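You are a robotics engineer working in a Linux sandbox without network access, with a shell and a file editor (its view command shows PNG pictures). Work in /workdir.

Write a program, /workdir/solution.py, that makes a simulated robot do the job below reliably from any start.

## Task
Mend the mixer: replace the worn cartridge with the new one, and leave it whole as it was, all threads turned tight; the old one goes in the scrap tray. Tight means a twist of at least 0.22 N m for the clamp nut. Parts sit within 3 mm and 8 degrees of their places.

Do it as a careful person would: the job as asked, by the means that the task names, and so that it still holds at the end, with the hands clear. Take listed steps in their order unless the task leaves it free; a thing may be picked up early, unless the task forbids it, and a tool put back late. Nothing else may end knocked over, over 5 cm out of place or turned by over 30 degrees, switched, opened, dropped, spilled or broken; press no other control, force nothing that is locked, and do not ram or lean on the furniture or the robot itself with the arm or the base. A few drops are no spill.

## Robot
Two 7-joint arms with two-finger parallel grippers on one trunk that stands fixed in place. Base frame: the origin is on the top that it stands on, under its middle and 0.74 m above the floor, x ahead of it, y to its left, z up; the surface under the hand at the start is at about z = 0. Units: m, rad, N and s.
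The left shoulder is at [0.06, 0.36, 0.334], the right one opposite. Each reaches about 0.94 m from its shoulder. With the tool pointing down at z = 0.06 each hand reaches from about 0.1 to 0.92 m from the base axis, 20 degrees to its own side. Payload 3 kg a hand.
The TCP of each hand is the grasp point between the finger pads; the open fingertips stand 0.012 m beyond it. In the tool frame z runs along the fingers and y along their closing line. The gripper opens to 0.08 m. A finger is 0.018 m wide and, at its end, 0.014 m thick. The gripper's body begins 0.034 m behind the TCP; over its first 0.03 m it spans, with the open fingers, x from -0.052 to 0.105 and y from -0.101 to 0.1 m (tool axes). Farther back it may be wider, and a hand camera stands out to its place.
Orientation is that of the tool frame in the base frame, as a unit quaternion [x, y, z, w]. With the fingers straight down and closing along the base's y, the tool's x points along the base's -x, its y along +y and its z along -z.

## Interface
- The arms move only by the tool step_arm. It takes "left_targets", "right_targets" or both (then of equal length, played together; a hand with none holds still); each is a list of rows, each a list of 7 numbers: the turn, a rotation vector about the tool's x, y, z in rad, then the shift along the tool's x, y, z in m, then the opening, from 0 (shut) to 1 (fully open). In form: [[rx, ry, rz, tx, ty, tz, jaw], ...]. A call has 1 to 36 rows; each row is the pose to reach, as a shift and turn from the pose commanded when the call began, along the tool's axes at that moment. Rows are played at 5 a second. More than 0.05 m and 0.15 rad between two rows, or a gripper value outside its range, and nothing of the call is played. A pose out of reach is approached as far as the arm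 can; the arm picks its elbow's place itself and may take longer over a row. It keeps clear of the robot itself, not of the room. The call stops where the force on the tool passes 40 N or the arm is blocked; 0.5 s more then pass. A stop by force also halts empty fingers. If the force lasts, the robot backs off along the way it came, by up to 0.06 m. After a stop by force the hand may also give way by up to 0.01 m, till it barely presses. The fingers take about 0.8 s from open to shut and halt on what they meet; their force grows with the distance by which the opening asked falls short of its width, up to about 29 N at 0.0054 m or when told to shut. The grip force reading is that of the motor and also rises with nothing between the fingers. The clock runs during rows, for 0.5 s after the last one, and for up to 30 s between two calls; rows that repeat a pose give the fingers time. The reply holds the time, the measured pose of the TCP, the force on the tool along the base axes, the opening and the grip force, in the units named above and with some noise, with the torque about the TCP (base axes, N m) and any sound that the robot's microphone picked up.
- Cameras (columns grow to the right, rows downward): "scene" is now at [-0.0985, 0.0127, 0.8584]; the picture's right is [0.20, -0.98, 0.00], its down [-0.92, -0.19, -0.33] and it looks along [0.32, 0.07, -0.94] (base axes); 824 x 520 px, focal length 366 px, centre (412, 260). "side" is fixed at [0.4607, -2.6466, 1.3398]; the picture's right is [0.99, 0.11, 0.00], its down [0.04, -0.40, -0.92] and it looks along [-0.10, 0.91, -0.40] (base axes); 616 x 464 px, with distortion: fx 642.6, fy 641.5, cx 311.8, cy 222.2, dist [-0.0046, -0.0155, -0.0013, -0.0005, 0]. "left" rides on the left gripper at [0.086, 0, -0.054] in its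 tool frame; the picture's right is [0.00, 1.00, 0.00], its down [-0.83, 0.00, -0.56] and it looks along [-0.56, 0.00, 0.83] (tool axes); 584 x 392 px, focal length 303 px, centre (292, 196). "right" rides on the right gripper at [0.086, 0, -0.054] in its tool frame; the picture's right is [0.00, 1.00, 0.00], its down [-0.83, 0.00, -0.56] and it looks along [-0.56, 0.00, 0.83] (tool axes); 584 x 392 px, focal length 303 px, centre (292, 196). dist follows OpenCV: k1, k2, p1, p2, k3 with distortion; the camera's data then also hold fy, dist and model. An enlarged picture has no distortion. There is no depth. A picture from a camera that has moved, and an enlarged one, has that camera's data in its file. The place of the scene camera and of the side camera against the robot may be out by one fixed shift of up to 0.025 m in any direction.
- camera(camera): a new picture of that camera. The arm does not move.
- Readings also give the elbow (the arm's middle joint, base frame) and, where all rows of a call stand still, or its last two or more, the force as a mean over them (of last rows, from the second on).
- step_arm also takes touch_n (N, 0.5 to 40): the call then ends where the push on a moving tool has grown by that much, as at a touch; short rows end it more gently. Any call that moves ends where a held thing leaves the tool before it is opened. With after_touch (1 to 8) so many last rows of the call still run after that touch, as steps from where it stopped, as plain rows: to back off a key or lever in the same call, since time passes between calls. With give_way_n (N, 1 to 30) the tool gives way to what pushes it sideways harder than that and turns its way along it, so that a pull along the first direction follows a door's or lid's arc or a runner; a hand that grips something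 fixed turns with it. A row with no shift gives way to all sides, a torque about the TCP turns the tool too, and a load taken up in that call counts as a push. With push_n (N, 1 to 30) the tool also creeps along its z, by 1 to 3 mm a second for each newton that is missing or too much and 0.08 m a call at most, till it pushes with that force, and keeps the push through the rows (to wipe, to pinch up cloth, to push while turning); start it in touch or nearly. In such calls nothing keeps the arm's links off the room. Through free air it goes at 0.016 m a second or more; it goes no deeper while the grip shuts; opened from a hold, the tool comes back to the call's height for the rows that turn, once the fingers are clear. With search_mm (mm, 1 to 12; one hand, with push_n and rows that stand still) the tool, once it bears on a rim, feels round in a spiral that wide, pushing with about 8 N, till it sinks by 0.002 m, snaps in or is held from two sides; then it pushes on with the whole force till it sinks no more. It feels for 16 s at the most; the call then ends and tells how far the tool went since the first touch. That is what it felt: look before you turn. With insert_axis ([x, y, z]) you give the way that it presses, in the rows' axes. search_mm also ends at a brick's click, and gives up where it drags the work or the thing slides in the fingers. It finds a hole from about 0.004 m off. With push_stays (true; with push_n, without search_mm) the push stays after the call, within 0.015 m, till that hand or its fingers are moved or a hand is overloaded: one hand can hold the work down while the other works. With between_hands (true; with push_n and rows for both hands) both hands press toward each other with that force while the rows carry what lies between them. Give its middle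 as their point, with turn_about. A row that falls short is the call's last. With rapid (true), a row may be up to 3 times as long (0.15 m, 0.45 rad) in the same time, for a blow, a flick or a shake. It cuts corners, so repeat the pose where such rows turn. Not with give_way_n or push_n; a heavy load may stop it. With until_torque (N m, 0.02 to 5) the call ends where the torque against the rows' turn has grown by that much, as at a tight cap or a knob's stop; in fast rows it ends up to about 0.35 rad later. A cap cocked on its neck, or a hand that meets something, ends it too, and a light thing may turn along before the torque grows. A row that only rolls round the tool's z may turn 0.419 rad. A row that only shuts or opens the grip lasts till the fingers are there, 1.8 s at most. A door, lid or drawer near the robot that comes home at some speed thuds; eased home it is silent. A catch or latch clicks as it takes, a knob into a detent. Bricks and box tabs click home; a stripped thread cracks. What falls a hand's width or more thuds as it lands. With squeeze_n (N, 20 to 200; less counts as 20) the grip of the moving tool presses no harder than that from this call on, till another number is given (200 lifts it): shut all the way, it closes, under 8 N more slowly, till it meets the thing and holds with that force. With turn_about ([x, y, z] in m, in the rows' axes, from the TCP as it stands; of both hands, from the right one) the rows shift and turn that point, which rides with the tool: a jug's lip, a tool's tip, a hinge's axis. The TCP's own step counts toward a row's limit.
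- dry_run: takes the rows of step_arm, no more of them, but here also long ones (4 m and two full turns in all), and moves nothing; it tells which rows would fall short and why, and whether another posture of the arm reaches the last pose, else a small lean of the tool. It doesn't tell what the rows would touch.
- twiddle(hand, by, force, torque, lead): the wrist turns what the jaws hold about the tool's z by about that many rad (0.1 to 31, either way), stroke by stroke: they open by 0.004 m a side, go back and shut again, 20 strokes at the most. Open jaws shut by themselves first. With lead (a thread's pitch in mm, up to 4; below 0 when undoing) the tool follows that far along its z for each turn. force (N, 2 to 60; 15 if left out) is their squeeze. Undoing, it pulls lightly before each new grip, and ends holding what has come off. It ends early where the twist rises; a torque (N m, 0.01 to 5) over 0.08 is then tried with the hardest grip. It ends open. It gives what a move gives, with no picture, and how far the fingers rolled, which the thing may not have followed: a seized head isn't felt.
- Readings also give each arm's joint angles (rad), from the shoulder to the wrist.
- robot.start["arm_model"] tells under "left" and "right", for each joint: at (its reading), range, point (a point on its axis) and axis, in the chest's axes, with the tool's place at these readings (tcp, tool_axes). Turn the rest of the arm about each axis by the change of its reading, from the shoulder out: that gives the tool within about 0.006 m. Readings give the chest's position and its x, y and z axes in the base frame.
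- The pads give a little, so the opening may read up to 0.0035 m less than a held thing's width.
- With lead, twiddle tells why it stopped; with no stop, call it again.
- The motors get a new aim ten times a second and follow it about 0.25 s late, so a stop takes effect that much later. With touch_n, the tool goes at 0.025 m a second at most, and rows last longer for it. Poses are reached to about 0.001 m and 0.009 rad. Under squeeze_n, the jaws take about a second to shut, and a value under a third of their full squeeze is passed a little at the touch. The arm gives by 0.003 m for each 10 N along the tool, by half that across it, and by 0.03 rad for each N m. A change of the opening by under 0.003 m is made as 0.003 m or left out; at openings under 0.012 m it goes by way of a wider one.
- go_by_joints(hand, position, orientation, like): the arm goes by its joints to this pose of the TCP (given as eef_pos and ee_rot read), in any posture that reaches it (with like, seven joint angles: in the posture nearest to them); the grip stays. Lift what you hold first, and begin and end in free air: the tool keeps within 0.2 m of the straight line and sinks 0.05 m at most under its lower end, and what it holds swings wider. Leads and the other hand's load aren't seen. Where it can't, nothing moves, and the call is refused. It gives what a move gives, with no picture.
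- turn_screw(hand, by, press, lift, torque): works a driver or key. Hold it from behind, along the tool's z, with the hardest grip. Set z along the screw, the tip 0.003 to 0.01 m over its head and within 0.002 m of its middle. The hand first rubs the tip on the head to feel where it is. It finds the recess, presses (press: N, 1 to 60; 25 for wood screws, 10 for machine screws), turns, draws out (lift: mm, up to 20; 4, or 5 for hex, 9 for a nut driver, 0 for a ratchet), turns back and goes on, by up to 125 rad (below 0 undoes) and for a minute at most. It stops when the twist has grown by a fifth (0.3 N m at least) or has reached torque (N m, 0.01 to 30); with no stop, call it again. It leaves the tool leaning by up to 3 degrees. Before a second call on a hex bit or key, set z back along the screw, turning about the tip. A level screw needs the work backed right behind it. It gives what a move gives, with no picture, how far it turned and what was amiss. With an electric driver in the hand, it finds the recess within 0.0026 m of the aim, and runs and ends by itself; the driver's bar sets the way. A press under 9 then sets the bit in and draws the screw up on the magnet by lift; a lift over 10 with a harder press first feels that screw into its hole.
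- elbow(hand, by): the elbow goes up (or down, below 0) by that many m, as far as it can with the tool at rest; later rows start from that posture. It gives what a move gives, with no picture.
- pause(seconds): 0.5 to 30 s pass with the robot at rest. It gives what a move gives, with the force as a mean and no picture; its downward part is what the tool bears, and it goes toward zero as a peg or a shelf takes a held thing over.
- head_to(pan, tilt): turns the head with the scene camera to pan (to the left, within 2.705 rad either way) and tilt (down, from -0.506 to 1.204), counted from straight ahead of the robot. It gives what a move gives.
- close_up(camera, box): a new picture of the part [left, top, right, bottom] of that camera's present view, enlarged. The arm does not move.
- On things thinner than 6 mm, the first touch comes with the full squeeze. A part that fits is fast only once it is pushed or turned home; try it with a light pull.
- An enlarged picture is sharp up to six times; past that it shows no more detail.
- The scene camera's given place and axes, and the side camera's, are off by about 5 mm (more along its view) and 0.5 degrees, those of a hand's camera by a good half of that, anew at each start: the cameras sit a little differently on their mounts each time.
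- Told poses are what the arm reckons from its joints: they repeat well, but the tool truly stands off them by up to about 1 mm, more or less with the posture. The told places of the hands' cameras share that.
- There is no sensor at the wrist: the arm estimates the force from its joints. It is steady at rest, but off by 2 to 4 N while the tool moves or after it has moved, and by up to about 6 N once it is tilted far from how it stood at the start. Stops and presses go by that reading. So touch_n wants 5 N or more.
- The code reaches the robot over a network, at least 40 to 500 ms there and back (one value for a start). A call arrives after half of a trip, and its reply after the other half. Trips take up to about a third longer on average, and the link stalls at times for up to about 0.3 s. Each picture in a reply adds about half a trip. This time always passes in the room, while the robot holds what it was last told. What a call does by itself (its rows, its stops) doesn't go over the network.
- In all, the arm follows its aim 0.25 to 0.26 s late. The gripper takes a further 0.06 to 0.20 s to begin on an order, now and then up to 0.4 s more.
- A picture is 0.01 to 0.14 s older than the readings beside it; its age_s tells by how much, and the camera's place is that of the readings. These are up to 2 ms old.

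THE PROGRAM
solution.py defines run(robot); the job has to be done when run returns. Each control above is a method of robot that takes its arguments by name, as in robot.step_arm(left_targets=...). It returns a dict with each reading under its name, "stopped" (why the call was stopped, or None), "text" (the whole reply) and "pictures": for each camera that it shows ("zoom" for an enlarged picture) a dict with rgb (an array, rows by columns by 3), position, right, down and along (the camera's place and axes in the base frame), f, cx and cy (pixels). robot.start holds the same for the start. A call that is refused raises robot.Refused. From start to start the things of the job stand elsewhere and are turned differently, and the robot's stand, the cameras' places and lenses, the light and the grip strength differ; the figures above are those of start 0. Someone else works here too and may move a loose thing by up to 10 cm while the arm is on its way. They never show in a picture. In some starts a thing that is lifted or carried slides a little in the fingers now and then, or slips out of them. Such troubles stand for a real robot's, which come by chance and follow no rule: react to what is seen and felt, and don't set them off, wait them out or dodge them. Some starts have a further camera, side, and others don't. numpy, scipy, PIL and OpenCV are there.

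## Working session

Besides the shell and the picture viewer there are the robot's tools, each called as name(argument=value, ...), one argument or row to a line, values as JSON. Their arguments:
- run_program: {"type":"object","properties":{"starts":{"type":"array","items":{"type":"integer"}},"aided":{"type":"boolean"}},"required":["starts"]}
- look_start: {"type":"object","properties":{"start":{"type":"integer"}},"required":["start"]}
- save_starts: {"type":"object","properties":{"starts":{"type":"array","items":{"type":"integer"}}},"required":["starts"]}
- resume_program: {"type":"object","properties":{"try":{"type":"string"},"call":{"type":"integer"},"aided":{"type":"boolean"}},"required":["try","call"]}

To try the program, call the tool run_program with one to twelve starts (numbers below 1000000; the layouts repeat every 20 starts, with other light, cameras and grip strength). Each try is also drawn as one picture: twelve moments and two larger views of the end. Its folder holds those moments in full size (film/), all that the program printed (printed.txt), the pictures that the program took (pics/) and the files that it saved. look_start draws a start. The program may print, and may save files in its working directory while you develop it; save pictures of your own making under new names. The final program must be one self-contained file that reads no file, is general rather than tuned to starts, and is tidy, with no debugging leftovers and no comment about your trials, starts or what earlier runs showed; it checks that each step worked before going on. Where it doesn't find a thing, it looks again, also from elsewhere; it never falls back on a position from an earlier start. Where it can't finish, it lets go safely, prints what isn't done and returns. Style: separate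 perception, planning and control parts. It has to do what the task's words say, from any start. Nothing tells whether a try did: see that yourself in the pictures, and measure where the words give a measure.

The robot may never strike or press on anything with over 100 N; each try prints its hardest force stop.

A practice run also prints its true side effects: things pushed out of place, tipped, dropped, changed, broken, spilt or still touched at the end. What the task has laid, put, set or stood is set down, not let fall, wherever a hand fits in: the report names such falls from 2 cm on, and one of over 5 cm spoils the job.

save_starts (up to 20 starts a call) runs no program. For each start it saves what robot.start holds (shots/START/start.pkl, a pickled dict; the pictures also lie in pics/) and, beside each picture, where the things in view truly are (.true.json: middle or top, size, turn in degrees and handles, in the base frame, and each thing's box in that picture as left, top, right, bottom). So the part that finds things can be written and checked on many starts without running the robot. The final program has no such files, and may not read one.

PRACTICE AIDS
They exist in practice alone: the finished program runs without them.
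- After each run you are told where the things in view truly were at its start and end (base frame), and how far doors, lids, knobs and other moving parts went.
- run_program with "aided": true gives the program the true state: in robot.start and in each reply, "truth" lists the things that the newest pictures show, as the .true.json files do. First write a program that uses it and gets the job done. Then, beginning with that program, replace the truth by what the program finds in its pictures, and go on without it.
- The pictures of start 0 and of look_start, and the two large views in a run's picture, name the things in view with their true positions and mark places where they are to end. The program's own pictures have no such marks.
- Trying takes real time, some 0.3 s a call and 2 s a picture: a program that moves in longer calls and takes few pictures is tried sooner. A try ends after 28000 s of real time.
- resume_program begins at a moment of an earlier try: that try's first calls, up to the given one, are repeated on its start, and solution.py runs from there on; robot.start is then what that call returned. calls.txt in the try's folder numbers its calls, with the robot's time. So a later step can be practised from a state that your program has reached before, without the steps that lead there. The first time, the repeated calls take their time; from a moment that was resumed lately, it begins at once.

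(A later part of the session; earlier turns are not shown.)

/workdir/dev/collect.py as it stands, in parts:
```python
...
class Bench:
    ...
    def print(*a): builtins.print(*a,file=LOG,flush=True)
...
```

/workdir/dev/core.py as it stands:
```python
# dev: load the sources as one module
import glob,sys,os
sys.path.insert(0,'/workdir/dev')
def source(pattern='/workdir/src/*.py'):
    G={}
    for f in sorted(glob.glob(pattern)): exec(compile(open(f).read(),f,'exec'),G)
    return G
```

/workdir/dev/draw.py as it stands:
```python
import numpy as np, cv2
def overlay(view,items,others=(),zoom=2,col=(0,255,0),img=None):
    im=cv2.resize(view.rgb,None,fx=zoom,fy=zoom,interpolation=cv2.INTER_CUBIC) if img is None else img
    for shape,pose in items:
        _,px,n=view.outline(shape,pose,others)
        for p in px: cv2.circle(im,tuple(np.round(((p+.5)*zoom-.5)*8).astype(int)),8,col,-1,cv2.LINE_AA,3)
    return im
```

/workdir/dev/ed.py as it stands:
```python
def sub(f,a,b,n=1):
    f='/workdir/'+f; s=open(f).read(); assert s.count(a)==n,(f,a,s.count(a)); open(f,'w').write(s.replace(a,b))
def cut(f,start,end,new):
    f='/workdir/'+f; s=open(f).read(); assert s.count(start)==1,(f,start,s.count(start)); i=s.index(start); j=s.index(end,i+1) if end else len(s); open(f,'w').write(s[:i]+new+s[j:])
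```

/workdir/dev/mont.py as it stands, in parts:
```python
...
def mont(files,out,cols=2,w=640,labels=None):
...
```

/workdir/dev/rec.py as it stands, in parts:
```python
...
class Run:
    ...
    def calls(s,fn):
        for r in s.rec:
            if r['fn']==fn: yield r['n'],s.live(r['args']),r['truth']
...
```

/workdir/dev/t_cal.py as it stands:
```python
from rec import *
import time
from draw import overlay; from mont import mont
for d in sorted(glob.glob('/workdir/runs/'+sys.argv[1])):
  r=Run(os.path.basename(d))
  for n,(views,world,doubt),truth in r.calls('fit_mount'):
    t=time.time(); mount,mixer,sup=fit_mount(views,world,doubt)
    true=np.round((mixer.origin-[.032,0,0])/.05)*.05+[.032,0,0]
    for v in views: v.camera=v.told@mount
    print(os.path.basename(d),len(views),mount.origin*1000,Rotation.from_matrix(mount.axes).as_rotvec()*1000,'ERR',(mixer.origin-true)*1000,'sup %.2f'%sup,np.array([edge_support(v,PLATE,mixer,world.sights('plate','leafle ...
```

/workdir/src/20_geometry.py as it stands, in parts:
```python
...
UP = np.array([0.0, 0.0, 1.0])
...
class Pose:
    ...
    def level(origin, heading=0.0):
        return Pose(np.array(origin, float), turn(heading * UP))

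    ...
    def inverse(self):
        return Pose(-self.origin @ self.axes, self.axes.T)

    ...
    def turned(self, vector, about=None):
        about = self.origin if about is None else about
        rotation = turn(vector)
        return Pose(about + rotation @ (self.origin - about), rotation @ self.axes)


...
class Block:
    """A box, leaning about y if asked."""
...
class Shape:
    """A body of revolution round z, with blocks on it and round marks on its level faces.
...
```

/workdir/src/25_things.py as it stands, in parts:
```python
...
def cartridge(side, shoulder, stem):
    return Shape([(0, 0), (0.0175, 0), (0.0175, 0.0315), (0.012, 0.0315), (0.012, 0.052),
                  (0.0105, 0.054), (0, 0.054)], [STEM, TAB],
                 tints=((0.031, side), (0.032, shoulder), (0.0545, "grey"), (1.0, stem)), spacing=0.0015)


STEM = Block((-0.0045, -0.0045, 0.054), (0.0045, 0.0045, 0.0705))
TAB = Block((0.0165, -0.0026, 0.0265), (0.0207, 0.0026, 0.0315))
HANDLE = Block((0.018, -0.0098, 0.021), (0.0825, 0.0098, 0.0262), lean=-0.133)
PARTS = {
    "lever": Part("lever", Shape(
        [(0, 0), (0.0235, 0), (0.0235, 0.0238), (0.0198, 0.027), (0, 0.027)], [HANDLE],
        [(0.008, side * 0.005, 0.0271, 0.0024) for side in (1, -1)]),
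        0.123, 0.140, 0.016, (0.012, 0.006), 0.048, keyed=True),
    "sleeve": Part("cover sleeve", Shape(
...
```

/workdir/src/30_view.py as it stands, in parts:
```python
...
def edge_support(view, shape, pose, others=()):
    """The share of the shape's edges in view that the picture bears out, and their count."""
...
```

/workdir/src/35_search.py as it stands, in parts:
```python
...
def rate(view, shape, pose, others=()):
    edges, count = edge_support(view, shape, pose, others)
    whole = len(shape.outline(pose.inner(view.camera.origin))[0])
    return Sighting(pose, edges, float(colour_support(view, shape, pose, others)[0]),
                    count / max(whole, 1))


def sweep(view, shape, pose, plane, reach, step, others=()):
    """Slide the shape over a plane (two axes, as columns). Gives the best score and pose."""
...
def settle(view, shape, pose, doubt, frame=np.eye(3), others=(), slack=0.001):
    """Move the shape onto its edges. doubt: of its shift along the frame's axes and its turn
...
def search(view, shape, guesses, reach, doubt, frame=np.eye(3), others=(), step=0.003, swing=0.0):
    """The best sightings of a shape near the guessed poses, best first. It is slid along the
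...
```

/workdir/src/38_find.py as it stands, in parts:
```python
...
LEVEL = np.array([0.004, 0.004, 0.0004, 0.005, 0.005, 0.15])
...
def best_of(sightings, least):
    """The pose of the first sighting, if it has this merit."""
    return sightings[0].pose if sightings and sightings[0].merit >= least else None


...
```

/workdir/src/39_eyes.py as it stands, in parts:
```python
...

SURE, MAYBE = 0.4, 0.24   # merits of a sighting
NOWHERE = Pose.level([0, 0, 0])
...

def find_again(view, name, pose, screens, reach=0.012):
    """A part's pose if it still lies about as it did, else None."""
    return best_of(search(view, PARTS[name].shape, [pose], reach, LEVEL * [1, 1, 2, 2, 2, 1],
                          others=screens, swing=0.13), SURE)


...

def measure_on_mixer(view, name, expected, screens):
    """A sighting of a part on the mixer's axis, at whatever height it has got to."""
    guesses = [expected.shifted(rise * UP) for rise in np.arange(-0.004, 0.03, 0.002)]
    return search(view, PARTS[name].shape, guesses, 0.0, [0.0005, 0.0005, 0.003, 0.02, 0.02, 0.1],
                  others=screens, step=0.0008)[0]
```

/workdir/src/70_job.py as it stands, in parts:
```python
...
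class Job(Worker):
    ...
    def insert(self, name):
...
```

```bash
cd /workdir && python3 - <<'E'
import sys; sys.path.insert(0,'dev')
from ed import *
cut('src/39_eyes.py','def find_again','def measure_on_mixer','''def find_again(view, name, pose, screens):
    """A part's pose if it still lies about as it did, else None. Where it shows right at the
    expected place, a weaker sighting will do."""
    found = search(view, PARTS[name].shape, [pose], 0.012, LEVEL * [1, 1, 2, 2, 2, 1],
                   others=screens, swing=0.13)
    unmoved = np.linalg.norm(found[0].pose.origin - pose.origin) < 0.003
    return best_of(found, (SURE + MAYBE) / 2 if unmoved else SURE)


def find_in_hand(view, name, tool, held, screens):
    """A held part's pose in the tool frame, or None. Most likely it has at most slid down between
    the pads; any other shift or swing has to show clearly."""
    shape, frame, expected = PARTS[name].shape, tool.axes[:, [2, 0, 1]], tool @ held
    fall = tool.axes[:, 1] * tool.axes[2, 1] - UP
    _, slid = sweep(view, shape, expected, np.column_stack([fall, 0 * UP]), 0.014, 0.001, screens)
    slid = settle(view, shape, slid, [0.002, 0.0001, 0.0003, 0.03, 0.002, 0.002], frame, screens)
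    best = rate(view, shape, slid, screens)
    for swings in ((0.0,), np.linspace(-0.6, 0.6, 13)):
        guesses = [expected.turned(swing * tool.axes[:, 1], tool.origin) for swing in swings]
        free = search(view, shape, guesses, 0.014, [0.004, 0.002, 0.0004, 0.08, 0.006, 0.04], frame,
                      screens, 0.002)[0]
        best = free if free.merit > best.merit + 0.1 else best
        if best.merit >= SURE:
            break
    pose = best_of([best], (SURE + MAYBE) / 2)
    return None if pose is None else tool.inverse() @ pose


''')
sub('src/39_eyes.py','SURE, MAYBE = 0.4, 0.24','SURE, MAYBE = 0.37, 0.23')
E
cd dev && time python3 t_hand.py '022_*'
```

```text
lever 47 unseen 0 merit [35.8 38.9 46.  54.9] err mean [-0.8 -0.1  0.5] sd [1.1 0.6 0.6] max [4.2 1.5 2. ] | prior sd [1.1 0.5 0.6]
       start17 310 m0.43 True [-4.2  0.1  2. ] prior [-4.2  0.3  1.7] dtilt -1.8 dh -0.2
       start17 305 m0.46 True [-4.2 -0.3  1.7] prior [-3.5 -0.1  1.5] dtilt -0.3 dh 0.1
       start9 282 m0.43 True [-2.5 -1.3  1.3] prior [-2.5 -1.2  1.2] dtilt 0.1 dh -0.6
       start15 447 m0.37 True [-2.5  0.1  1.6] prior [-2.5 -0.1  1.8] dtilt -0.8 dh 0.1
new 22 unseen 0 merit [42.  43.4 51.2 62.1] err mean [-1.1  0.   0.3] sd [0.9 0.4 0.6] max [2.6 1.1 1.6] | prior sd [0.6 0.5 0.5]
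       start8 196 m0.51 True [-2.6  0.3  0.8] prior [-0.6  0.3 -0.3] dtilt 1.2 dh 1.0
       start18 168 m0.55 True [-2.   0.5  1.5] prior [-0.4  0.2  1. ] dtilt 1.0 dh -1.3
       start19 190 m0.47 True [-2.  -0.5  1. ] prior [-0.3 -0.6  0.4] dtilt 1.2 dh 0.7
       start11 152 m0.51 True [-2.1 -0.3  0.9] prior [-0.6  0.4 -0.2] dtilt 1.3 dh -0.1
nut 38 unseen 0 merit [35.7 43.3 50.6 56.8] err mean [-0.1 -0.1  0.3] sd [0.7 0.5 0.4] max [1.3 1.3 1.4] | prior sd [0.7 0.5 0.4]
       start10 197 m0.44 True [1.2 0.2 1.4] prior [1.3 0.2 0.6] dtilt 0.1 dh -46.0
       start15 263 m0.52 True [-1.1  0.6  1.1] prior [ 0.2  0.7 -0.5] dtilt 1.3 dh -69.2
       start1 87 m0.56 True [-1.3  0.  -0.7] prior [-1.3 -0.1  0. ] dtilt -0.6 dh 102.3
       start15 393 m0.57 True [-1.2 -0.1  0.5] prior [-1.2  0.   0.1] dtilt 0.1 dh -72.1
old 23 unseen 3 merit [19.7 25.5 42.7 54.3] err mean [-0.9 -0.1  0. ] sd [1.4 0.5 0.7] max [6.3 1.1 2.3] | prior sd [1.3 0.5 0.6]
       start17 132 m0.48 True [-6.3  0.3 -2.3] prior [-6.3  0.1 -2.2] dtilt 1.1 dh -0.3
       start15 306 m0.54 True [-2.1  0.2  0.2] prior [-0.4  0.  -0.5] dtilt 1.2 dh 0.6
       start9 159 m0.38 True [-2.   0.  -0.5] prior [-2.   0.5  0. ] dtilt 0.6 dh 1.0
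       start2 139 m0.53 True [-1.9 -0.3 -0.1] prior [-0.6 -0.2 -0.4] dtilt 1.5 dh 0.5
ring 39 unseen 0 merit [31.9 36.8 44.1 64.7] err mean [-0.2 -0.1  0.4] sd [0.7 0.4 0.6] max [1.3 0.7 1.6] | prior sd [0.7 0.4 0.7]
       start10 102 m0.38 True [1.  0.6 1.6] prior [1.  0.4 0.6] dtilt 0.0 dh 0.1
       start15 282 m0.47 True [-1.  -0.2  1.6] prior [-1.1 -0.2  0.3] dtilt 0.0 dh 4.9
       start10 180 m0.46 True [-1.   0.3  1.5] prior [-1.   0.2  1.4] dtilt 0.3 dh 7.1
       start8 219 m0.42 True [-1.3 -0.3  1.1] prior [-1.3 -0.2  1.1] dtilt -0.5 dh -10.8
sleeve 43 unseen 0 merit [41.8 44.8 49.  57. ] err mean [0.3 0.  0.1] sd [0.6 0.5 0.5] max [1.5 1.1 1.4] | prior sd [0.6 0.5 1.5]
       start10 225 m0.44 True [0.9 1.  1.2] prior [0.9 0.8 0.4] dtilt 0.4 dh 4.1
       start18 245 m0.50 True [ 1.   0.2 -1.4] prior [ 1.   0.3 -0.8] dtilt -0.8 dh -3.1
       start9 257 m0.52 True [ 1.5 -0.6 -0.2] prior [ 1.5 -0.5 -0.6] dtilt 0.1 dh 0.4
       start9 55 m0.51 True [ 1.2 -1.1 -0.1] prior [ 1.2 -0.8  0.2] dtilt 0.4 dh -0.4
real	0m50.871s
user	0m38.592s
sys	0m1.903s
```

```bash
cd /workdir && cat > dev/t_hand2.py <<'E'
from rec import *
from draw import overlay; from mont import mont
ims=[]
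for spec in sys.argv[1:]:
    run,N=spec.split(':'); r=Run('022_start'+run)
    for n,a,truth in r.calls('find_in_hand'):
        if n==int(N):
            v,name,tool,held,scr=a
            im=overlay(v,[(PARTS[name].shape,tool@held)],scr)
            h=find_in_hand(v,name,tool,held,scr)
            ims.append(overlay(v,[(PARTS[name].shape,tool@(h or held))],scr,col=(255,0,255),img=im))
mont(ims,'/tmp/o.png',2,1000)
E
cd dev && python3 t_hand2.py 8:196 18:168 17:132 17:302
```

```text
(no output)
```

View /tmp/o.png

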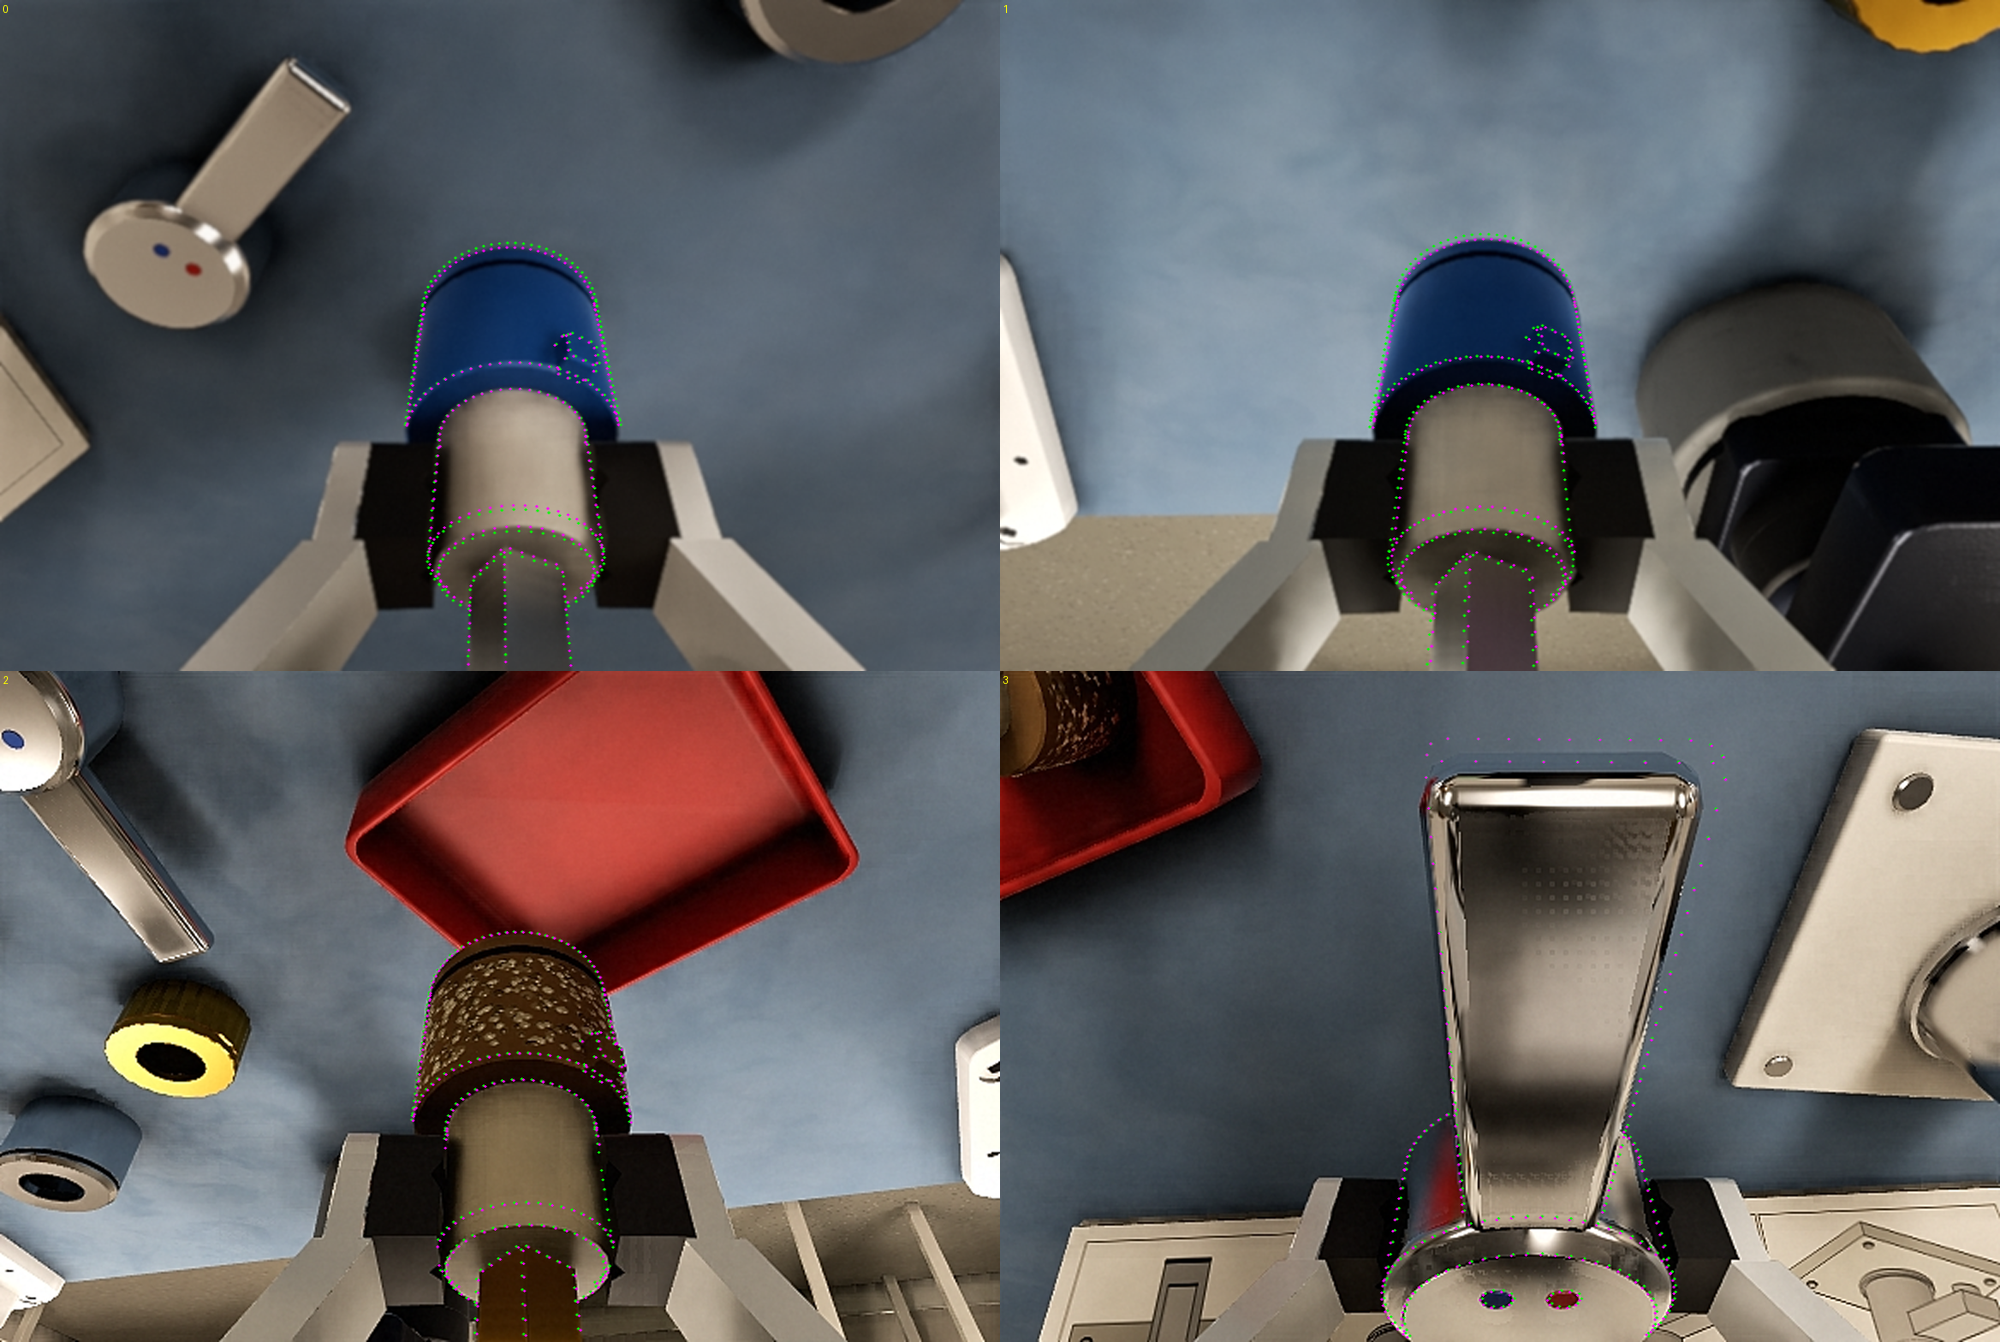

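```bash
cd /workdir && cat > dev/dims2.py <<'E'
from rec import *
import collections
which=sys.argv[1]
V=[]
for d in sorted(glob.glob('/workdir/runs/022_*')):
  if 'start13' in d: continue
  r=Run(os.path.basename(d)); last={}
  again=[(n,a) for n,a,t in r.calls('find_again') if a[1]==which]
  hand=[(n,a) for n,a,t in r.calls('find_in_hand') if a[1]==which]
  if which=='lever': hand=hand[:1]
  for n,a in hand[:1]: V.append((a[0],a[2]@a[3],a[4],a[2].axes[:,[2,0,1]],[0.0007,0.0002,0.0004,0.03,0.003,0.003]))
  for n,a in again[:1]:
      p=find_again(*a[:4])
      if p is not None: V.append((a[0],Pose.level(p.origin*[1,1,0],p.heading),a[3],np.eye(3),[.003,.003,.0001,.001,.001,.05]))
print(len(V))
def cart(R,c,H,r,n0,n1,rt,s,top):
    return Shape([(0,0),(R-c,0),(R,c),(R,H),(r,H),(r,n0),(rt,n1),(0,n1)],[Block((-s,-s,n1),(s,s,top)),TAB],spacing=.0015)
def lever(R,h0,rt,h1,L,w,z0,z1,lean):
    return Shape([(0,0),(R,0),(R,h0),(rt,h1),(0,h1)],[Block((.018,-w,z0),(L,w,z1),lean=lean*100)],[(0.008,side*0.005,h1+.0001,0.0024) for side in (1,-1)])
mk,p={'new':(cart,[.0175,.0003,.0315,.012,.052,.054,.0105,.0045,.0705]),'lever':(lever,[.0235,.0238,.0198,.027,.0825,.0098,.021,.0262,-.00133])}[which]
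def score(p):
    sh=mk(*p); return np.array([edge_support(v,sh,settle(v,sh,pose,db,fr,scr,.0012),scr)[0] for v,pose,scr,fr,db in V])
p=np.array(p); best=score(p); print(best*100,best.mean())
for step in (.0005,.0003,.00015):
    for i in range(len(p)):
        for sg in (1,-1):
            while True:
                q=p.copy(); q[i]+=sg*step*(.15 if which=='lever' and i==8 else 1)
                if which=='new' and q[1]<0: break
                s=score(q)
                if s.mean()>best.mean()+.0007: p,best=q,s
                else: break
    print(np.round(p*1e4)/10,np.round(p[-1]*100,3),round(best.mean(),3),flush=True)
print(best*100)
E
cd dev && (OMP_NUM_THREADS=1 python3 dims2.py new > /tmp/a.txt & OMP_NUM_THREADS=1 python3 dims2.py lever > /tmp/b.txt; wait; cat /tmp/a.txt /tmp/b.txt)
```

```text
18
[41.  58.3 44.  53.2 55.4 59.5 55.6 65.3 48.1 50.4 48.9 64.4 56.5 64.9 36.3 57.5 55.8 66.6] 0.54533283803071
[17.5  1.3 32.  12.  52.  54.  11.   4.5 70.5] 7.05 0.589
[17.5  1.6 32.  12.  52.3 54.  11.   4.5 70.5] 7.05 0.593
[17.5  1.6 31.9 12.  52.3 54.  10.8  4.5 70.5] 7.05 0.597
[44.5 63.5 49.8 59.1 61.3 63.9 61.1 68.8 56.3 54.  51.4 65.5 61.8 69.9 49.4 62.6 62.4 69.3]
22
[52.8 56.1 39.2 52.4 51.5 54.2 49.5 45.1 47.4 52.6 49.6 56.5 49.6 50.1 52.3 47.  44.4 49.5 42.5 45.3 50.3 46.7] 0.49303660834294827
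[23.5 23.3 19.8 27.  82.5  9.3 20.5 26.2 -1.3] -0.133 0.564
[23.5 23.3 19.8 27.  82.5  9.3 20.5 26.2 -1.3] -0.133 0.564
[23.4 23.2 19.8 27.  82.5  9.3 20.5 26.2 -1.3] -0.133 0.571
[53.3 66.6 45.5 62.7 52.5 62.7 54.9 63.5 52.8 59.5 49.3 67.9 53.8 53.4 53.9 66.7 45.5 62.5 46.2 63.7 54.5 64.9]
```

```bash
cd /workdir && python3 - <<'E'
import sys; sys.path.insert(0,'dev')
from ed import *
sub('src/25_things.py','''    return Shape([(0, 0), (0.0175, 0), (0.0175, 0.0315), (0.012, 0.0315), (0.012, 0.052),
                  (0.0105, 0.054), (0, 0.054)], [STEM, TAB],''','''    return Shape([(0, 0), (0.016, 0), (0.0175, 0.0016), (0.0175, 0.0319), (0.012, 0.0319),
                  (0.012, 0.0523), (0.0108, 0.054), (0, 0.054)], [STEM, TAB],''')
sub('src/25_things.py','HANDLE = Block((0.018, -0.0098, 0.021), (0.0825, 0.0098, 0.0262), lean=-0.133)','HANDLE = Block((0.018, -0.0093, 0.0205), (0.0825, 0.0093, 0.0262), lean=-0.133)')
sub('src/25_things.py','[(0, 0), (0.0235, 0), (0.0235, 0.0238), (0.0198, 0.027), (0, 0.027)]','[(0, 0), (0.0234, 0), (0.0234, 0.0232), (0.0198, 0.027), (0, 0.027)]')
E
cd dev && (python3 t_hand.py '022_*' lever new old >/tmp/a.txt &  python3 t_cal.py '022_*' | grep ' 3 \[' | cut -c1-90 > /tmp/b.txt; wait; cat /tmp/a.txt /tmp/b.txt)
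```

```text
lever 47 unseen 0 merit [36.2 41.6 46.  55. ] err mean [-0.8 -0.1  0.5] sd [1.1 0.6 0.6] max [4.2 1.5 2. ] | prior sd [1.1 0.5 0.6]
       start17 310 m0.42 True [-4.2  0.1  2. ] prior [-4.2  0.3  1.7] dtilt -1.8 dh -0.3
       start17 305 m0.42 True [-3.5 -0.3  1.6] prior [-3.5 -0.1  1.5] dtilt -0.9 dh -0.1
       start15 447 m0.36 True [-2.5  0.1  1.6] prior [-2.5 -0.1  1.8] dtilt -0.8 dh 0.0
       start15 66 m0.43 True [-2.2 -0.   1.3] prior [-2.2  0.2  1.1] dtilt 0.1 dh 0.0
new 22 unseen 0 merit [32.3 37.7 49.8 62.5] err mean [-0.6  0.   0.5] sd [0.6 0.5 0.8] max [1.8 1.1 3.4] | prior sd [0.6 0.5 0.5]
       start11 156 m0.44 True [-1.  -1.   3.4] prior [-1.6 -1.1  0.5] dtilt 3.9 dh -0.1
       start8 199 m0.32 True [-1.8  0.   0.5] prior [-1.9 -0.1  0.7] dtilt -0.9 dh 0.7
       start2 167 m0.58 True [-1.5 -0.   0.4] prior [-1.5  0.2  0.3] dtilt -0.8 dh 0.3
       start15 353 m0.51 True [-1.   1.1 -0. ] prior [-1.   1.2  0.1] dtilt -0.7 dh 0.5
old 23 unseen 2 merit [13.9 41.1 50.9 64.2] err mean [-0.4 -0.1  0.1] sd [1.4 0.5 0.7] max [6.2 1.1 2.3] | prior sd [1.3 0.5 0.6]
       start17 132 m0.50 True [-6.2  0.3 -2.3] prior [-6.3  0.1 -2.2] dtilt 1.1 dh -0.3
       start8 141 m0.47 True [-1.1  1.1 -0.1] prior [-1.1  0.9 -0.4] dtilt 0.0 dh 0.6
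       start9 159 m0.63 True [-1.3 -0.1  0.7] prior [-2.   0.5  0. ] dtilt 0.4 dh 0.2
       start8 173 m0.14 False [-1.4 -0.3  0.1] prior [-1.4 -0.3  0.1] dtilt 0.9 dh -0.2
022_start1 3 [1.6 1.9 2.9] [ 4.4  1.4 -0.8] ERR [0.9 0.6 0. ] sup 0.82 [87.3 82.  89.8] 0.
022_start10 3 [-0.5 -0.3  6.1] [ 5.2 -0.9  0.1] ERR [-1.  -0.2  0. ] sup 0.79 [84.7 83.1 7
022_start11 3 [3.5 1.5 0.7] [6.8 3.8 0.7] ERR [0.5 0.2 0. ] sup 0.82 [74.4 84.  89.1] 0.5s
022_start13 3 [ 1.7 -1.3 -2. ] [8.4 3.5 0.7] ERR [-0.2 -0.2  0. ] sup 0.78 [80.7 81.5 78. 
022_start15 3 [ 0.4  1.  -4.1] [ 1.1 -0.9 -1.1] ERR [-0.2  0.6  0. ] sup 0.90 [91.  90.  8
022_start17 3 [-3.8 -3.6  2.4] [-1.1 -5.3 -2.1] ERR [-0.2 -0.2  0. ] sup 0.82 [73.7 81.  7
022_start18 3 [1.8 1.2 5.7] [6.5 1.7 0.4] ERR [-0.5  0.2  0. ] sup 0.81 [91.2 83.3 87. ] 0
022_start19 3 [-0.   1.5  9. ] [5.8 1.4 1. ] ERR [ 0.1 -0.3  0. ] sup 0.82 [86.8 86.6 85.5
022_start2 3 [-0.2 -0.5  0.3] [ 4.7 -4.3 -3.3] ERR [ 0.2 -0.   0. ] sup 0.81 [85.  79.9 84
022_start7 3 [1.6 0.1 0.5] [ 1.1 -1.2 -1.1] ERR [-0.2  0.6  0. ] sup 0.87 [89.3 87.4 89.1]
022_start8 3 [-2.6 -0.2  1.6] [5.2 2.3 2.1] ERR [0.4 0.7 0. ] sup 0.81 [82.6 81.4 88.7] 0.
022_start9 3 [1.1 1.4 2. ] [ 4.2  1.  -0.1] ERR [ 0.3 -0.7  0. ] sup 0.85 [89.4 85.6 87.8]
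```

```bash
cd /workdir && sed -i 's/\[0.002, 0.0001, 0.0003, 0.03, 0.002, 0.002\]/[0.002, 0.0002, 0.0003, 0.006, 0.002, 0.002]/' src/39_eyes.py && cat dev/p_roll.py dev/kin.py && W=230 ./lg 023_start7 | grep -v dry | tail -42
```

```text
def run(robot):
    robot=_Robot(robot); job=Job(robot); W=job.world
    for _,step in list(job.steps())[:3]: job.persist(step)
    move=job.go(plan_removals(W,'right','nut',job.arm.tool)); arm=job.arm; arm.close_in(move.tool)
    axis=move.tool.origin.copy(); st=stance_of('right',move.tool)
    def at(tw,z): s=st.copy(); s[3]=tw; s[2]=z; return tool_at('right',s)
    def say(tag,rep): log(tag,(np.array(rep['right_eef_pos'])-axis)*1000,rep['right_contact_force'],rep['right_wrist_torque'],rep['right_joint angles'],rep['right_opening'],(rep['stopped'] or '')[:70])
    def roll(tag,to,z,step=.3,**k):
        a=arm.stance[3]; n=int(abs(to-a)/step)+1; z0=arm.tool.origin[2]
        rep=robot.step_arm(**arm.rows([at(t,zz) for t,zz in zip(np.linspace(a,to,n+1)[1:],np.linspace(z0,z,n+1)[1:])]),**k); arm.read(rep); say(tag,rep)
    z=axis[2]
    for t in (.8,1.5,.9,.3,-.3,-.9,-1.5,-.6,.3,1.2): roll('open',t,z)
    for k in range(3):
        arm.set_opening(0.); 
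        if k==0:
            for t in (.9,.6,.3,0,-.3,-.6,-.9,-1.2): z+=.0015*.3/6.283; roll('grip',t,z)
        else: z+=.0015*2.4/6.283; roll('gripL',-1.2,z,step=(.15,.3)[k-1])
        arm.set_opening(.058); roll('back',1.2,z,.4)
    for k in range(2):
        rep=robot.twiddle(hand='right',by=-1.5,force=30,lead=-1.5); arm.read(rep); say('twid',rep); arm.jaw=.058/.08
        roll('back',1.2,arm.tool.origin[2],.4)
    arm.move_to(arm.tool.shifted(.08*UP))
import pickle,numpy as np
from scipy.spatial.transform import Rotation as R
M=pickle.load(open('/workdir/shots/0/start.pkl','rb'))['arm_model']
def fk(side,q):
    m=M[side]; P=np.array(m['point']+[m['tcp']]); A=np.array(m['axis']); T=np.array(m['tool_axes']).T
    for i in range(7):
        r=R.from_rotvec(A[i]*(q[i]-m['at'][i])).as_matrix(); P[i+1:]=(P[i+1:]-P[i])@r.T+P[i]; A[i+1:]=A[i+1:]@r.T; T=r@T
    J=np.vstack([np.cross(A,P[7]-P[:7]).T,.3*A.T]); return P+[0,0,.334],J,T
if __name__=='__main__':
  np.set_printoptions(suppress=True,precision=3,linewidth=170)
  for tag,q in [('stop7',(0.148,.04,1.072,2.786,-.115,.339,0)),('stop7',(.024,.035,1.199,2.787,-.098,.34,0)),('ok7',(.49,.007,.75,2.793,-.01,.34,0)),('stop8',(-.264,.253,1.19,2.635,-.548,.464,0)),('stop19',(-.024,.171,.976,2.644,-.384,.422,0)),('ok wound',(-.43,.45,1.33,2.59,-.84,.61,0)),('ok tight',(.77,.11,.23,2.65,-.09,.38,0)),('ok l1',(-0.005,0.705,1.241,2.4,-1.054,0.792,0)),('start',M['right']['at'])]:
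    P,J,T=fk('right',q); U,S,V=np.linalg.svd(J); print(tag,P[7],'elbow',P[3],S[-2:],U[:,-1])
 41 77.0 > set_aside sleeve
 43 80.1 = go right [181.8 0.4 106. ] twist,pitch,roll [31. -0. 0.]
 49 90.0 . step_arm heard: pop [181.3 -0. 120.2] [1.5, -0.9, -0.8] 
 51 92.0 = find_in_hand m0.49(0.49,1.00,0.84)
 51 92.0 = check_hold sleeve [-1. 0.1 18.2] lean -0.1 o 0.0546 at[182.2 0.9 153.1] tilt 0 ERR[ 0.2 0.9 -0.9] (true tilt 0)
 51 92.0 > put_on_bench
 53 95.7 = go right [319.4 79.3 18.2] twist,pitch,roll [14. 0. 0.]
 54 95.7 = is_bare True
 55 95.7 = find_in_hand m0.50(0.50,1.00,0.84)
 55 95.7 = check_hold sleeve [-0.7 0.2 18.3] lean -0.2 o 0.0546 at[319.9 80.2 79.6] tilt 0 ERR[-0.1 0.2 -0.4] (true tilt 1)
 57 102.2 . step_arm {'touch_n': 7.0} TOUCH [319.3 79.3 17.9] [2.1, 0.4, -1.0] 
 60 105.7 = find_again sleeve m0.50(0.50,1.00,1.00) at[319.2 79.5 0.2] tilt 0 ERR[-0.8 0.5 0.2] (true tilt 0)
 62 108.8 = go right [181.8 0.4 106.5] twist,pitch,roll [21. -0. -0.]
 67 115.7 open [ 0.8 -0.1 -0.1] [0.8, 0.3, 0.3] [0.14, 0.16, 0.05] [0.241, 0.033, 0.983, 2.787, -0.084, 0.337, 0.866] 0.0756 
 68 116.9 open [-0.6 -0.1 0.4] [0.0, -1.4, -0.7] [0.16, 0.11, 0.09] [0.291, 0.024, 0.941, 2.789, -0.066, 0.339, 1.552] 0.0756 
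 69 118.0 open [ 0. -0.2 -0.4] [1.9, -0.6, -1.1] [0.11, 0.26, 0.03] [0.271, 0.031, 0.956, 2.787, -0.072, 0.34, 0.939] 0.0756 
 70 119.0 open [-0.2 0.2 0.4] [0.1, -0.7, 0.4] [0.13, 0.1, 0.09] [0.248, 0.028, 0.981, 2.787, -0.068, 0.342, 0.347] 0.0756 
 71 120.2 open [ 0.7 0.2 -0.1] [0.3, -1.2, -0.3] [0.1, 0.13, 0.05] [0.223, 0.033, 1.0, 2.786, -0.087, 0.342, -0.239] 0.0756 
 72 121.3 open [-1.3 0.6 -0.4] [-0.6, -0.2, -1.0] [0.09, -0.05, 0.06] [0.194, 0.037, 1.033, 2.789, -0.084, 0.332, -0.84] 0.0756 
 73 122.5 open [ 0.6 -0.3 -0.1] [1.2, -0.8, -0.3] [0.24, 0.18, 0.17] [0.162, 0.035, 1.059, 2.787, -0.106, 0.34, -1.422] 0.0756 
 74 123.8 open [-0.3 -0.7 0.4] [-0.4, -2.2, 1.6] [0.36, 0.19, 0.04] [0.23, 0.024, 1.0, 2.793, -0.061, 0.33, -0.55] 0.0756 
 75 125.0 open [0.1 0.3 0.2] [1.2, -1.0, -0.2] [0.2, 0.19, 0.03] [0.293, 0.026, 0.935, 2.786, -0.068, 0.342, 0.356] 0.0756 
 76 126.3 open [ 0.4 0.3 -0.2] [-0.2, -0.5, -1.2] [0.08, 0.12, 0.21] [0.349, 0.026, 0.881, 2.786, -0.066, 0.34, 1.237] 0.0756 
 78 128.7 grip [ 0.3 0.3 -0.3] [-3.2, -6.9, 12.1] [-0.26, -0.25, 0.02] [0.339, 0.028, 0.89, 2.787, -0.063, 0.337, 0.948] 0.0479 
 79 129.7 grip [ 0.2 0.3 -0.1] [0.3, 0.6, 1.0] [0.56, 0.73, -0.03] [0.33, 0.026, 0.901, 2.789, -0.059, 0.335, 0.634] 0.0479 
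 80 130.6 grip [0.1 0.2 0.3] [1.0, 4.7, 0.2] [-0.14, -0.37, 0.07] [0.325, 0.024, 0.908, 2.789, -0.049, 0.339, 0.333] 0.0479 
 81 131.5 grip [ 0.1 -0. 0.5] [4.1, 3.6, -1.6] [0.09, 0.72, 0.05] [0.319, 0.023, 0.913, 2.787, -0.051, 0.342, 0.04] 0.0476 
 82 132.5 grip [ 0.2 -0.1 0.7] [3.4, 1.0, 7.4] [0.16, 0.77, -0.1] [0.314, 0.021, 0.918, 2.791, -0.051, 0.337, -0.265] 0.0476 
 83 133.3 grip [ 0.3 -0.1 0.7] [1.9, -6.5, 14.1] [0.38, 0.05, 0.01] [0.309, 0.021, 0.923, 2.789, -0.054, 0.34, -0.56] 0.0479 
 84 134.2 grip [ 0.4 -0.1 0.7] [11.0, 7.4, -8.8] [-0.19, 0.38, 0.1] [0.3, 0.023, 0.932, 2.787, -0.052, 0.344, -0.864] 0.0476 
 85 135.0 grip [ 0.5 -0. 0.7] [6.9, -4.8, 4.0] [0.04, -0.18, 0.18] [0.29, 0.023, 0.941, 2.787, -0.061, 0.344, -1.157] 0.0476 
 87 138.5 back [-2. -0.6 0.4] [0.0, -1.2, -0.1] [0.03, 0.1, 0.17] [0.403, 0.019, 0.838, 2.793, -0.014, 0.335, 1.21] 0.0577 
 89 144.1 gripL [ 1.2 -0.9 0.8] [4.2, 0.9, -4.7] [-0.25, 0.2, 0.07] [0.346, 0.021, 0.885, 2.789, -0.047, 0.344, -1.166] 0.0476 
 91 147.5 back [-1.5 0.3 1.7] [1.2, 0.7, 0.2] [0.02, 0.13, 0.08] [0.447, 0.014, 0.794, 2.787, -0.04, 0.347, 1.236] 0.0577 
 93 151.5 gripL [ 1.2 -0.8 1.8] [3.9, -8.4, 0.8] [0.4, 0.33, -0.01] [0.4, 0.014, 0.834, 2.789, -0.031, 0.346, -1.182] 0.0479 
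 95 154.9 back [-1.2 1.5 1.3] [0.0, -0.4, -0.9] [0.1, 0.16, -0.11] [0.483, 0.019, 0.757, 2.787, -0.061, 0.339, 1.26] 0.058 
 96 162.3 . twiddle fingers rolled: -1.501 [181.9 -1. 108.4] [-0.7, -1.2, 0.6] [0.466, 0.009, 0.773, 2.794, -0.014, 0.339, -0.29]
 96 162.3 twid [ 0.1 -1.4 1.9] [-0.7, -1.2, 0.6] [0.1, -0.06, -0.02] [0.466, 0.009, 0.773, 2.794, -0.014, 0.339, -0.29] 0.0731 
 97 163.7 back [0. 0.1 2.5] [-1.2, -1.6, -1.0] [0.26, -0.07, 0.07] [0.497, 0.01, 0.744, 2.789, -0.04, 0.346, 1.236] 0.0582 
 98 171.3 . twiddle fingers rolled: -1.501 [182.1 0.2 109.3] [0.3, -0.6, -1.2] [0.49, 0.007, 0.75, 2.793, -0.01, 0.34, -0.293]
 98 171.3 twid [ 0.3 -0.2 2.8] [0.3, -0.6, -1.2] [0.19, -0.03, 0.01] [0.49, 0.007, 0.75, 2.793, -0.01, 0.34, -0.293] 0.0728 
 99 172.6 back [ 0. -0. 3.2] [0.8, -0.5, -0.7] [0.11, 0.13, 0.0] [0.518, 0.005, 0.724, 2.789, -0.035, 0.347, 1.236] 0.0577 
```

```bash
cd /workdir && W=260 ./lg '022_*' 'twiddle' | sed 's/fingers rolled/rolled/; s/the twist at the wrist rose to the torque asked for/TORQUE/' | cut -c1-230 | head -70
```

```text
## 022_start1
 67 191.4 . twiddle rolled: -17.122 [182.3 99.8 110.5] [-0.1, 0.3, 1.3] [0.059, 0.593, 1.175, 2.412, -0.939, 0.71, -3.456]
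 68 223.8 . twiddle it has come off its thread and is still held rolled: -6.283 [181.7 100. 117.1] [-0.3, 1.9, -2.2] [0.017, 0.616, 1.223, 2.412, -0.962, 0.744, -3.44]
## 022_start10
 67 187.6 . twiddle rolled: -16.581 [281.6 150.4 111.4] [-0.6, -0.6, -1.7] [0.131, 0.714, 1.033, 2.143, -0.89, 0.796, -3.337]
 68 206.3 . twiddle it has come off its thread and is still held rolled: -3.142 [282. 149.8 116.9] [1.8, 0.2, -2.9] [0.11, 0.714, 1.056, 2.147, -0.894, 0.806, -3.339]
 208 499.3 . twiddle rolled: 8.412 [281.8 150.2 108.6] [1.0, -1.1, -1.3] [2.093, 0.628, -0.923, 2.155, 0.775, 0.726, 2.07]
 209 561.4 . twiddle TORQUE rolled: 10.036 [281.7 150. 106.7] [1.0, 0.5, -1.0] [0.951, 0.389, 0.202, 2.208, -0.15, 0.543, -0.548]
## 022_start11
 67 188.2 . twiddle rolled: -16.755 [282.2 99.6 110.7] [-1.9, -0.8, -1.7] [-0.052, 0.681, 1.134, 2.29, -0.955, 0.784, -3.306]
 68 206.8 . twiddle it has come off its thread and is still held rolled: -3.142 [281.6 100.1 116.3] [0.4, -2.1, -2.2] [-0.059, 0.667, 1.148, 2.293, -0.939, 0.785, -3.309]
 207 499.6 . twiddle rolled: 17.977 [282.8 99.4 107. ] [-1.2, -0.9, -0.5] [1.744, 0.354, -0.59, 2.344, 0.394, 0.541, 2.072]
 208 523.9 . twiddle TORQUE rolled: 0.716 [281.4 100. 106.9] [-1.8, -2.1, -0.1] [1.014, 0.29, 0.101, 2.361, -0.063, 0.492, -1.009]
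## 022_start13
 68 197.3 . twiddle rolled: -13.456 [281.6 150. 109.4] [-0.3, 0.6, -0.1] [0.159, 0.7, 1.009, 2.136, -0.869, 0.799, -3.332]
 69 229.9 . twiddle it has come off its thread and is still held rolled: -6.283 [281.5 150.5 115.4] [-0.4, -1.2, -0.7] [0.134, 0.705, 1.04, 2.138, -0.883, 0.817, -3.32]
## 022_start15
 97 242.1 . twiddle rolled: -16.93 [232.1 149.8 111.2] [-0.4, 1.2, 1.8] [0.136, 0.744, 1.11, 2.19, -0.969, 0.845, -3.355]
 98 260.5 . twiddle it has come off its thread and is still held rolled: -3.142 [231.4 150.2 116.3] [0.1, -0.3, -0.2] [0.127, 0.733, 1.122, 2.194, -0.956, 0.845, -3.358]
 401 895.9 . twiddle rolled: 12.933 [231.8 150.1 107.5] [-1.0, -1.2, 1.8] [-0.81, -0.717, 2.066, 2.197, 0.937, 0.801, -0.244]
 402 938.3 . twiddle TORQUE rolled: 5.096 [232.2 149.7 105.7] [-0.3, 1.2, 0.0] [-1.049, -0.52, 2.321, 2.231, 0.668, 0.646, -1.566]
## 022_start17
 68 185.3 . twiddle rolled: -16.581 [282.2 149.4 111.1] [-1.7, -0.1, -0.8] [0.15, 0.702, 1.021, 2.138, -0.883, 0.81, -3.327]
 69 202.9 . twiddle it has come off its thread and is still held rolled: -3.142 [282. 150.8 116.7] [-1.8, -1.4, -1.1] [0.136, 0.702, 1.04, 2.136, -0.885, 0.822, -3.325]
 264 578.9 . twiddle rolled: 18.5 [282.1 150. 105.7] [-1.3, 0.2, 0.3] [1.471, 0.407, -0.3, 2.192, 0.208, 0.574, 2.07]
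 265 600.4 . twiddle TORQUE rolled: 0.192 [282.1 149.8 105.9] [-0.8, -1.0, -0.1] [0.883, 0.403, 0.269, 2.19, -0.204, 0.578, -0.593]
## 022_start18
 67 183.1 . twiddle rolled: -16.755 [281.6 99.9 110.7] [-0.5, -1.2, -1.9] [0.002, 0.621, 1.082, 2.292, -0.871, 0.75, -3.362]
 68 201.5 . twiddle it has come off its thread and is still held rolled: -3.142 [281.6 99.9 116.3] [1.5, -0.7, -3.1] [-0.021, 0.623, 1.11, 2.293, -0.871, 0.766, -3.362]
 220 520.5 . twiddle rolled: 16.93 [281.6 100.6 107.3] [1.1, 0.8, -2.3] [0.901, 0.291, 0.208, 2.367, -0.115, 0.482, 1.737]
 221 546.4 . twiddle TORQUE rolled: 1.658 [281.3 100.6 106.4] [-1.2, -1.0, 0.6] [1.016, 0.288, 0.099, 2.37, -0.052, 0.469, -0.607]
## 022_start19
 67 176.4 . twiddle rolled: -17.104 [282.2 -0.5 110.9] [-0.3, 0.3, 0.5] [-0.377, 0.419, 1.265, 2.601, -0.833, 0.56, -3.461]
 68 216.6 . twiddle the force on the tool passed its limit at 40 N (the readings are from after the stop); the commanded pose is n rolled: -5.306 [283.7 -0.1 112.7] [-0.5, 0.4, -0.4] [-0.024, 0.171, 0.976, 2.644, -0.384, 0.422, -1
 69 245.4 . twiddle it has come off its thread and is still held rolled: -5.079 [281.9 0.5 119.5] [-0.2, 0.1, -1.9] [-0.414, 0.384, 1.316, 2.609, -0.763, 0.559, -3.428]
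 241 589.8 . twiddle rolled: 17.628 [282.6 -0.5 105.6] [-0.6, -0.1, 0.0] [0.77, 0.113, 0.234, 2.651, -0.091, 0.382, 1.789]
 242 613.2 . twiddle TORQUE rolled: 0.716 [282.7 -0.1 106.1] [0.0, -0.5, -0.1] [0.384, 0.136, 0.597, 2.644, -0.201, 0.4, -1.285]
## 022_start2
 80 213.7 . twiddle rolled: -16.755 [281.5 99.9 110.7] [0.1, 0.3, -1.5] [0.049, 0.565, 1.03, 2.306, -0.82, 0.698, -3.374]
 81 245.8 . twiddle it has come off its thread and is still held rolled: -6.283 [281.2 99.1 117.7] [-0.8, 1.5, -2.3] [-0.003, 0.585, 1.087, 2.306, -0.841, 0.733, -3.363]
 213 532.6 . twiddle rolled: 17.279 [281.8 99.4 105.9] [-0.1, 1.5, 1.1] [0.951, 0.297, 0.161, 2.354, -0.098, 0.508, 1.735]
 214 556.7 . twiddle TORQUE rolled: 1.222 [282.7 100.8 105.3] [-0.5, -0.7, 0.0] [0.7, 0.323, 0.396, 2.347, -0.248, 0.517, 0.4]
## 022_start7
 67 115.1 . twiddle the force on the tool passed its limit at 45 N (the readings are from after the stop); the commanded pose is n rolled: -0.716 [182. 0.9 106.3] [-1.9, -4.3, 6.7] [0.148, 0.04, 1.072, 2.786, -0.115, 0.339, -0.391
 68 119.2 . twiddle the force on the tool passed its limit at 48 N (the readings are from after the stop); the commanded pose is n rolled: -0.541 [181.1 1.2 106. ] [1.4, 0.3, -1.7] [0.066, 0.051, 1.148, 2.784, -0.154, 0.342, -1.06
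 69 122.2 . twiddle the force on the tool passed its limit at 49 N (the readings are from after the stop); the commanded pose is n rolled: -0.017 [181.2 1.1 107.7] [-3.5, -10.8, 23.9] [0.024, 0.035, 1.199, 2.787, -0.098, 0.34, -1.
## 022_start8
 82 225.9 . twiddle rolled: -16.581 [282.2 0.3 112.4] [0.8, -0.5, 0.9] [-0.45, 0.545, 1.328, 2.583, -0.988, 0.653, -3.375]
 83 280.3 . twiddle it turns too hard, or the strokes slip, at about 0.74 N m rolled: -6.789 [281.1 1.5 114.1] [-1.1, -1.0, 1.7] [0.033, 0.152, 0.932, 2.648, -0.284, 0.414, -0.881]
 84 294.5 . twiddle the force on the tool passed its limit at 40 N (the readings are from after the stop); the commanded pose is n rolled: -1.536 [280.6 -0. 115.1] [0.2, -1.3, 2.3] [-0.264, 0.253, 1.19, 2.635, -0.548, 0.464, -2.22
 247 675.9 . twiddle rolled: 15.778 [281.8 0.5 106. ] [-2.3, -2.2, 1.3] [0.447, 0.127, 0.538, 2.656, -0.182, 0.374, -0.49]
 248 702.7 . twiddle TORQUE rolled: 2.321 [282. 0.2 106. ] [-0.1, -2.6, 1.2] [0.377, 0.134, 0.602, 2.653, -0.195, 0.382, -0.946]
## 022_start9
 67 222.4 . twiddle rolled: -16.424 [282.3 -1.4 110. ] [0.7, 1.2, 0.1] [-0.351, 0.394, 1.246, 2.602, -0.784, 0.553, -3.513]
 68 240.3 . twiddle it has come off its thread and is still held rolled: -3.142 [282. -0.7 115.1] [1.6, -1.4, -1.1] [-0.433, 0.476, 1.323, 2.59, -0.888, 0.623, -3.442]
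 240 681.7 . twiddle rolled: 16.93 [282.3 0.5 105.8] [0.9, 1.0, 1.0] [0.716, 0.113, 0.284, 2.656, -0.096, 0.37, 1.812]
 241 706.9 . twiddle TORQUE rolled: 1.501 [282.3 -0.9 105.8] [1.9, 1.7, 0.4] [0.429, 0.129, 0.552, 2.655, -0.176, 0.38, -0.524]
```

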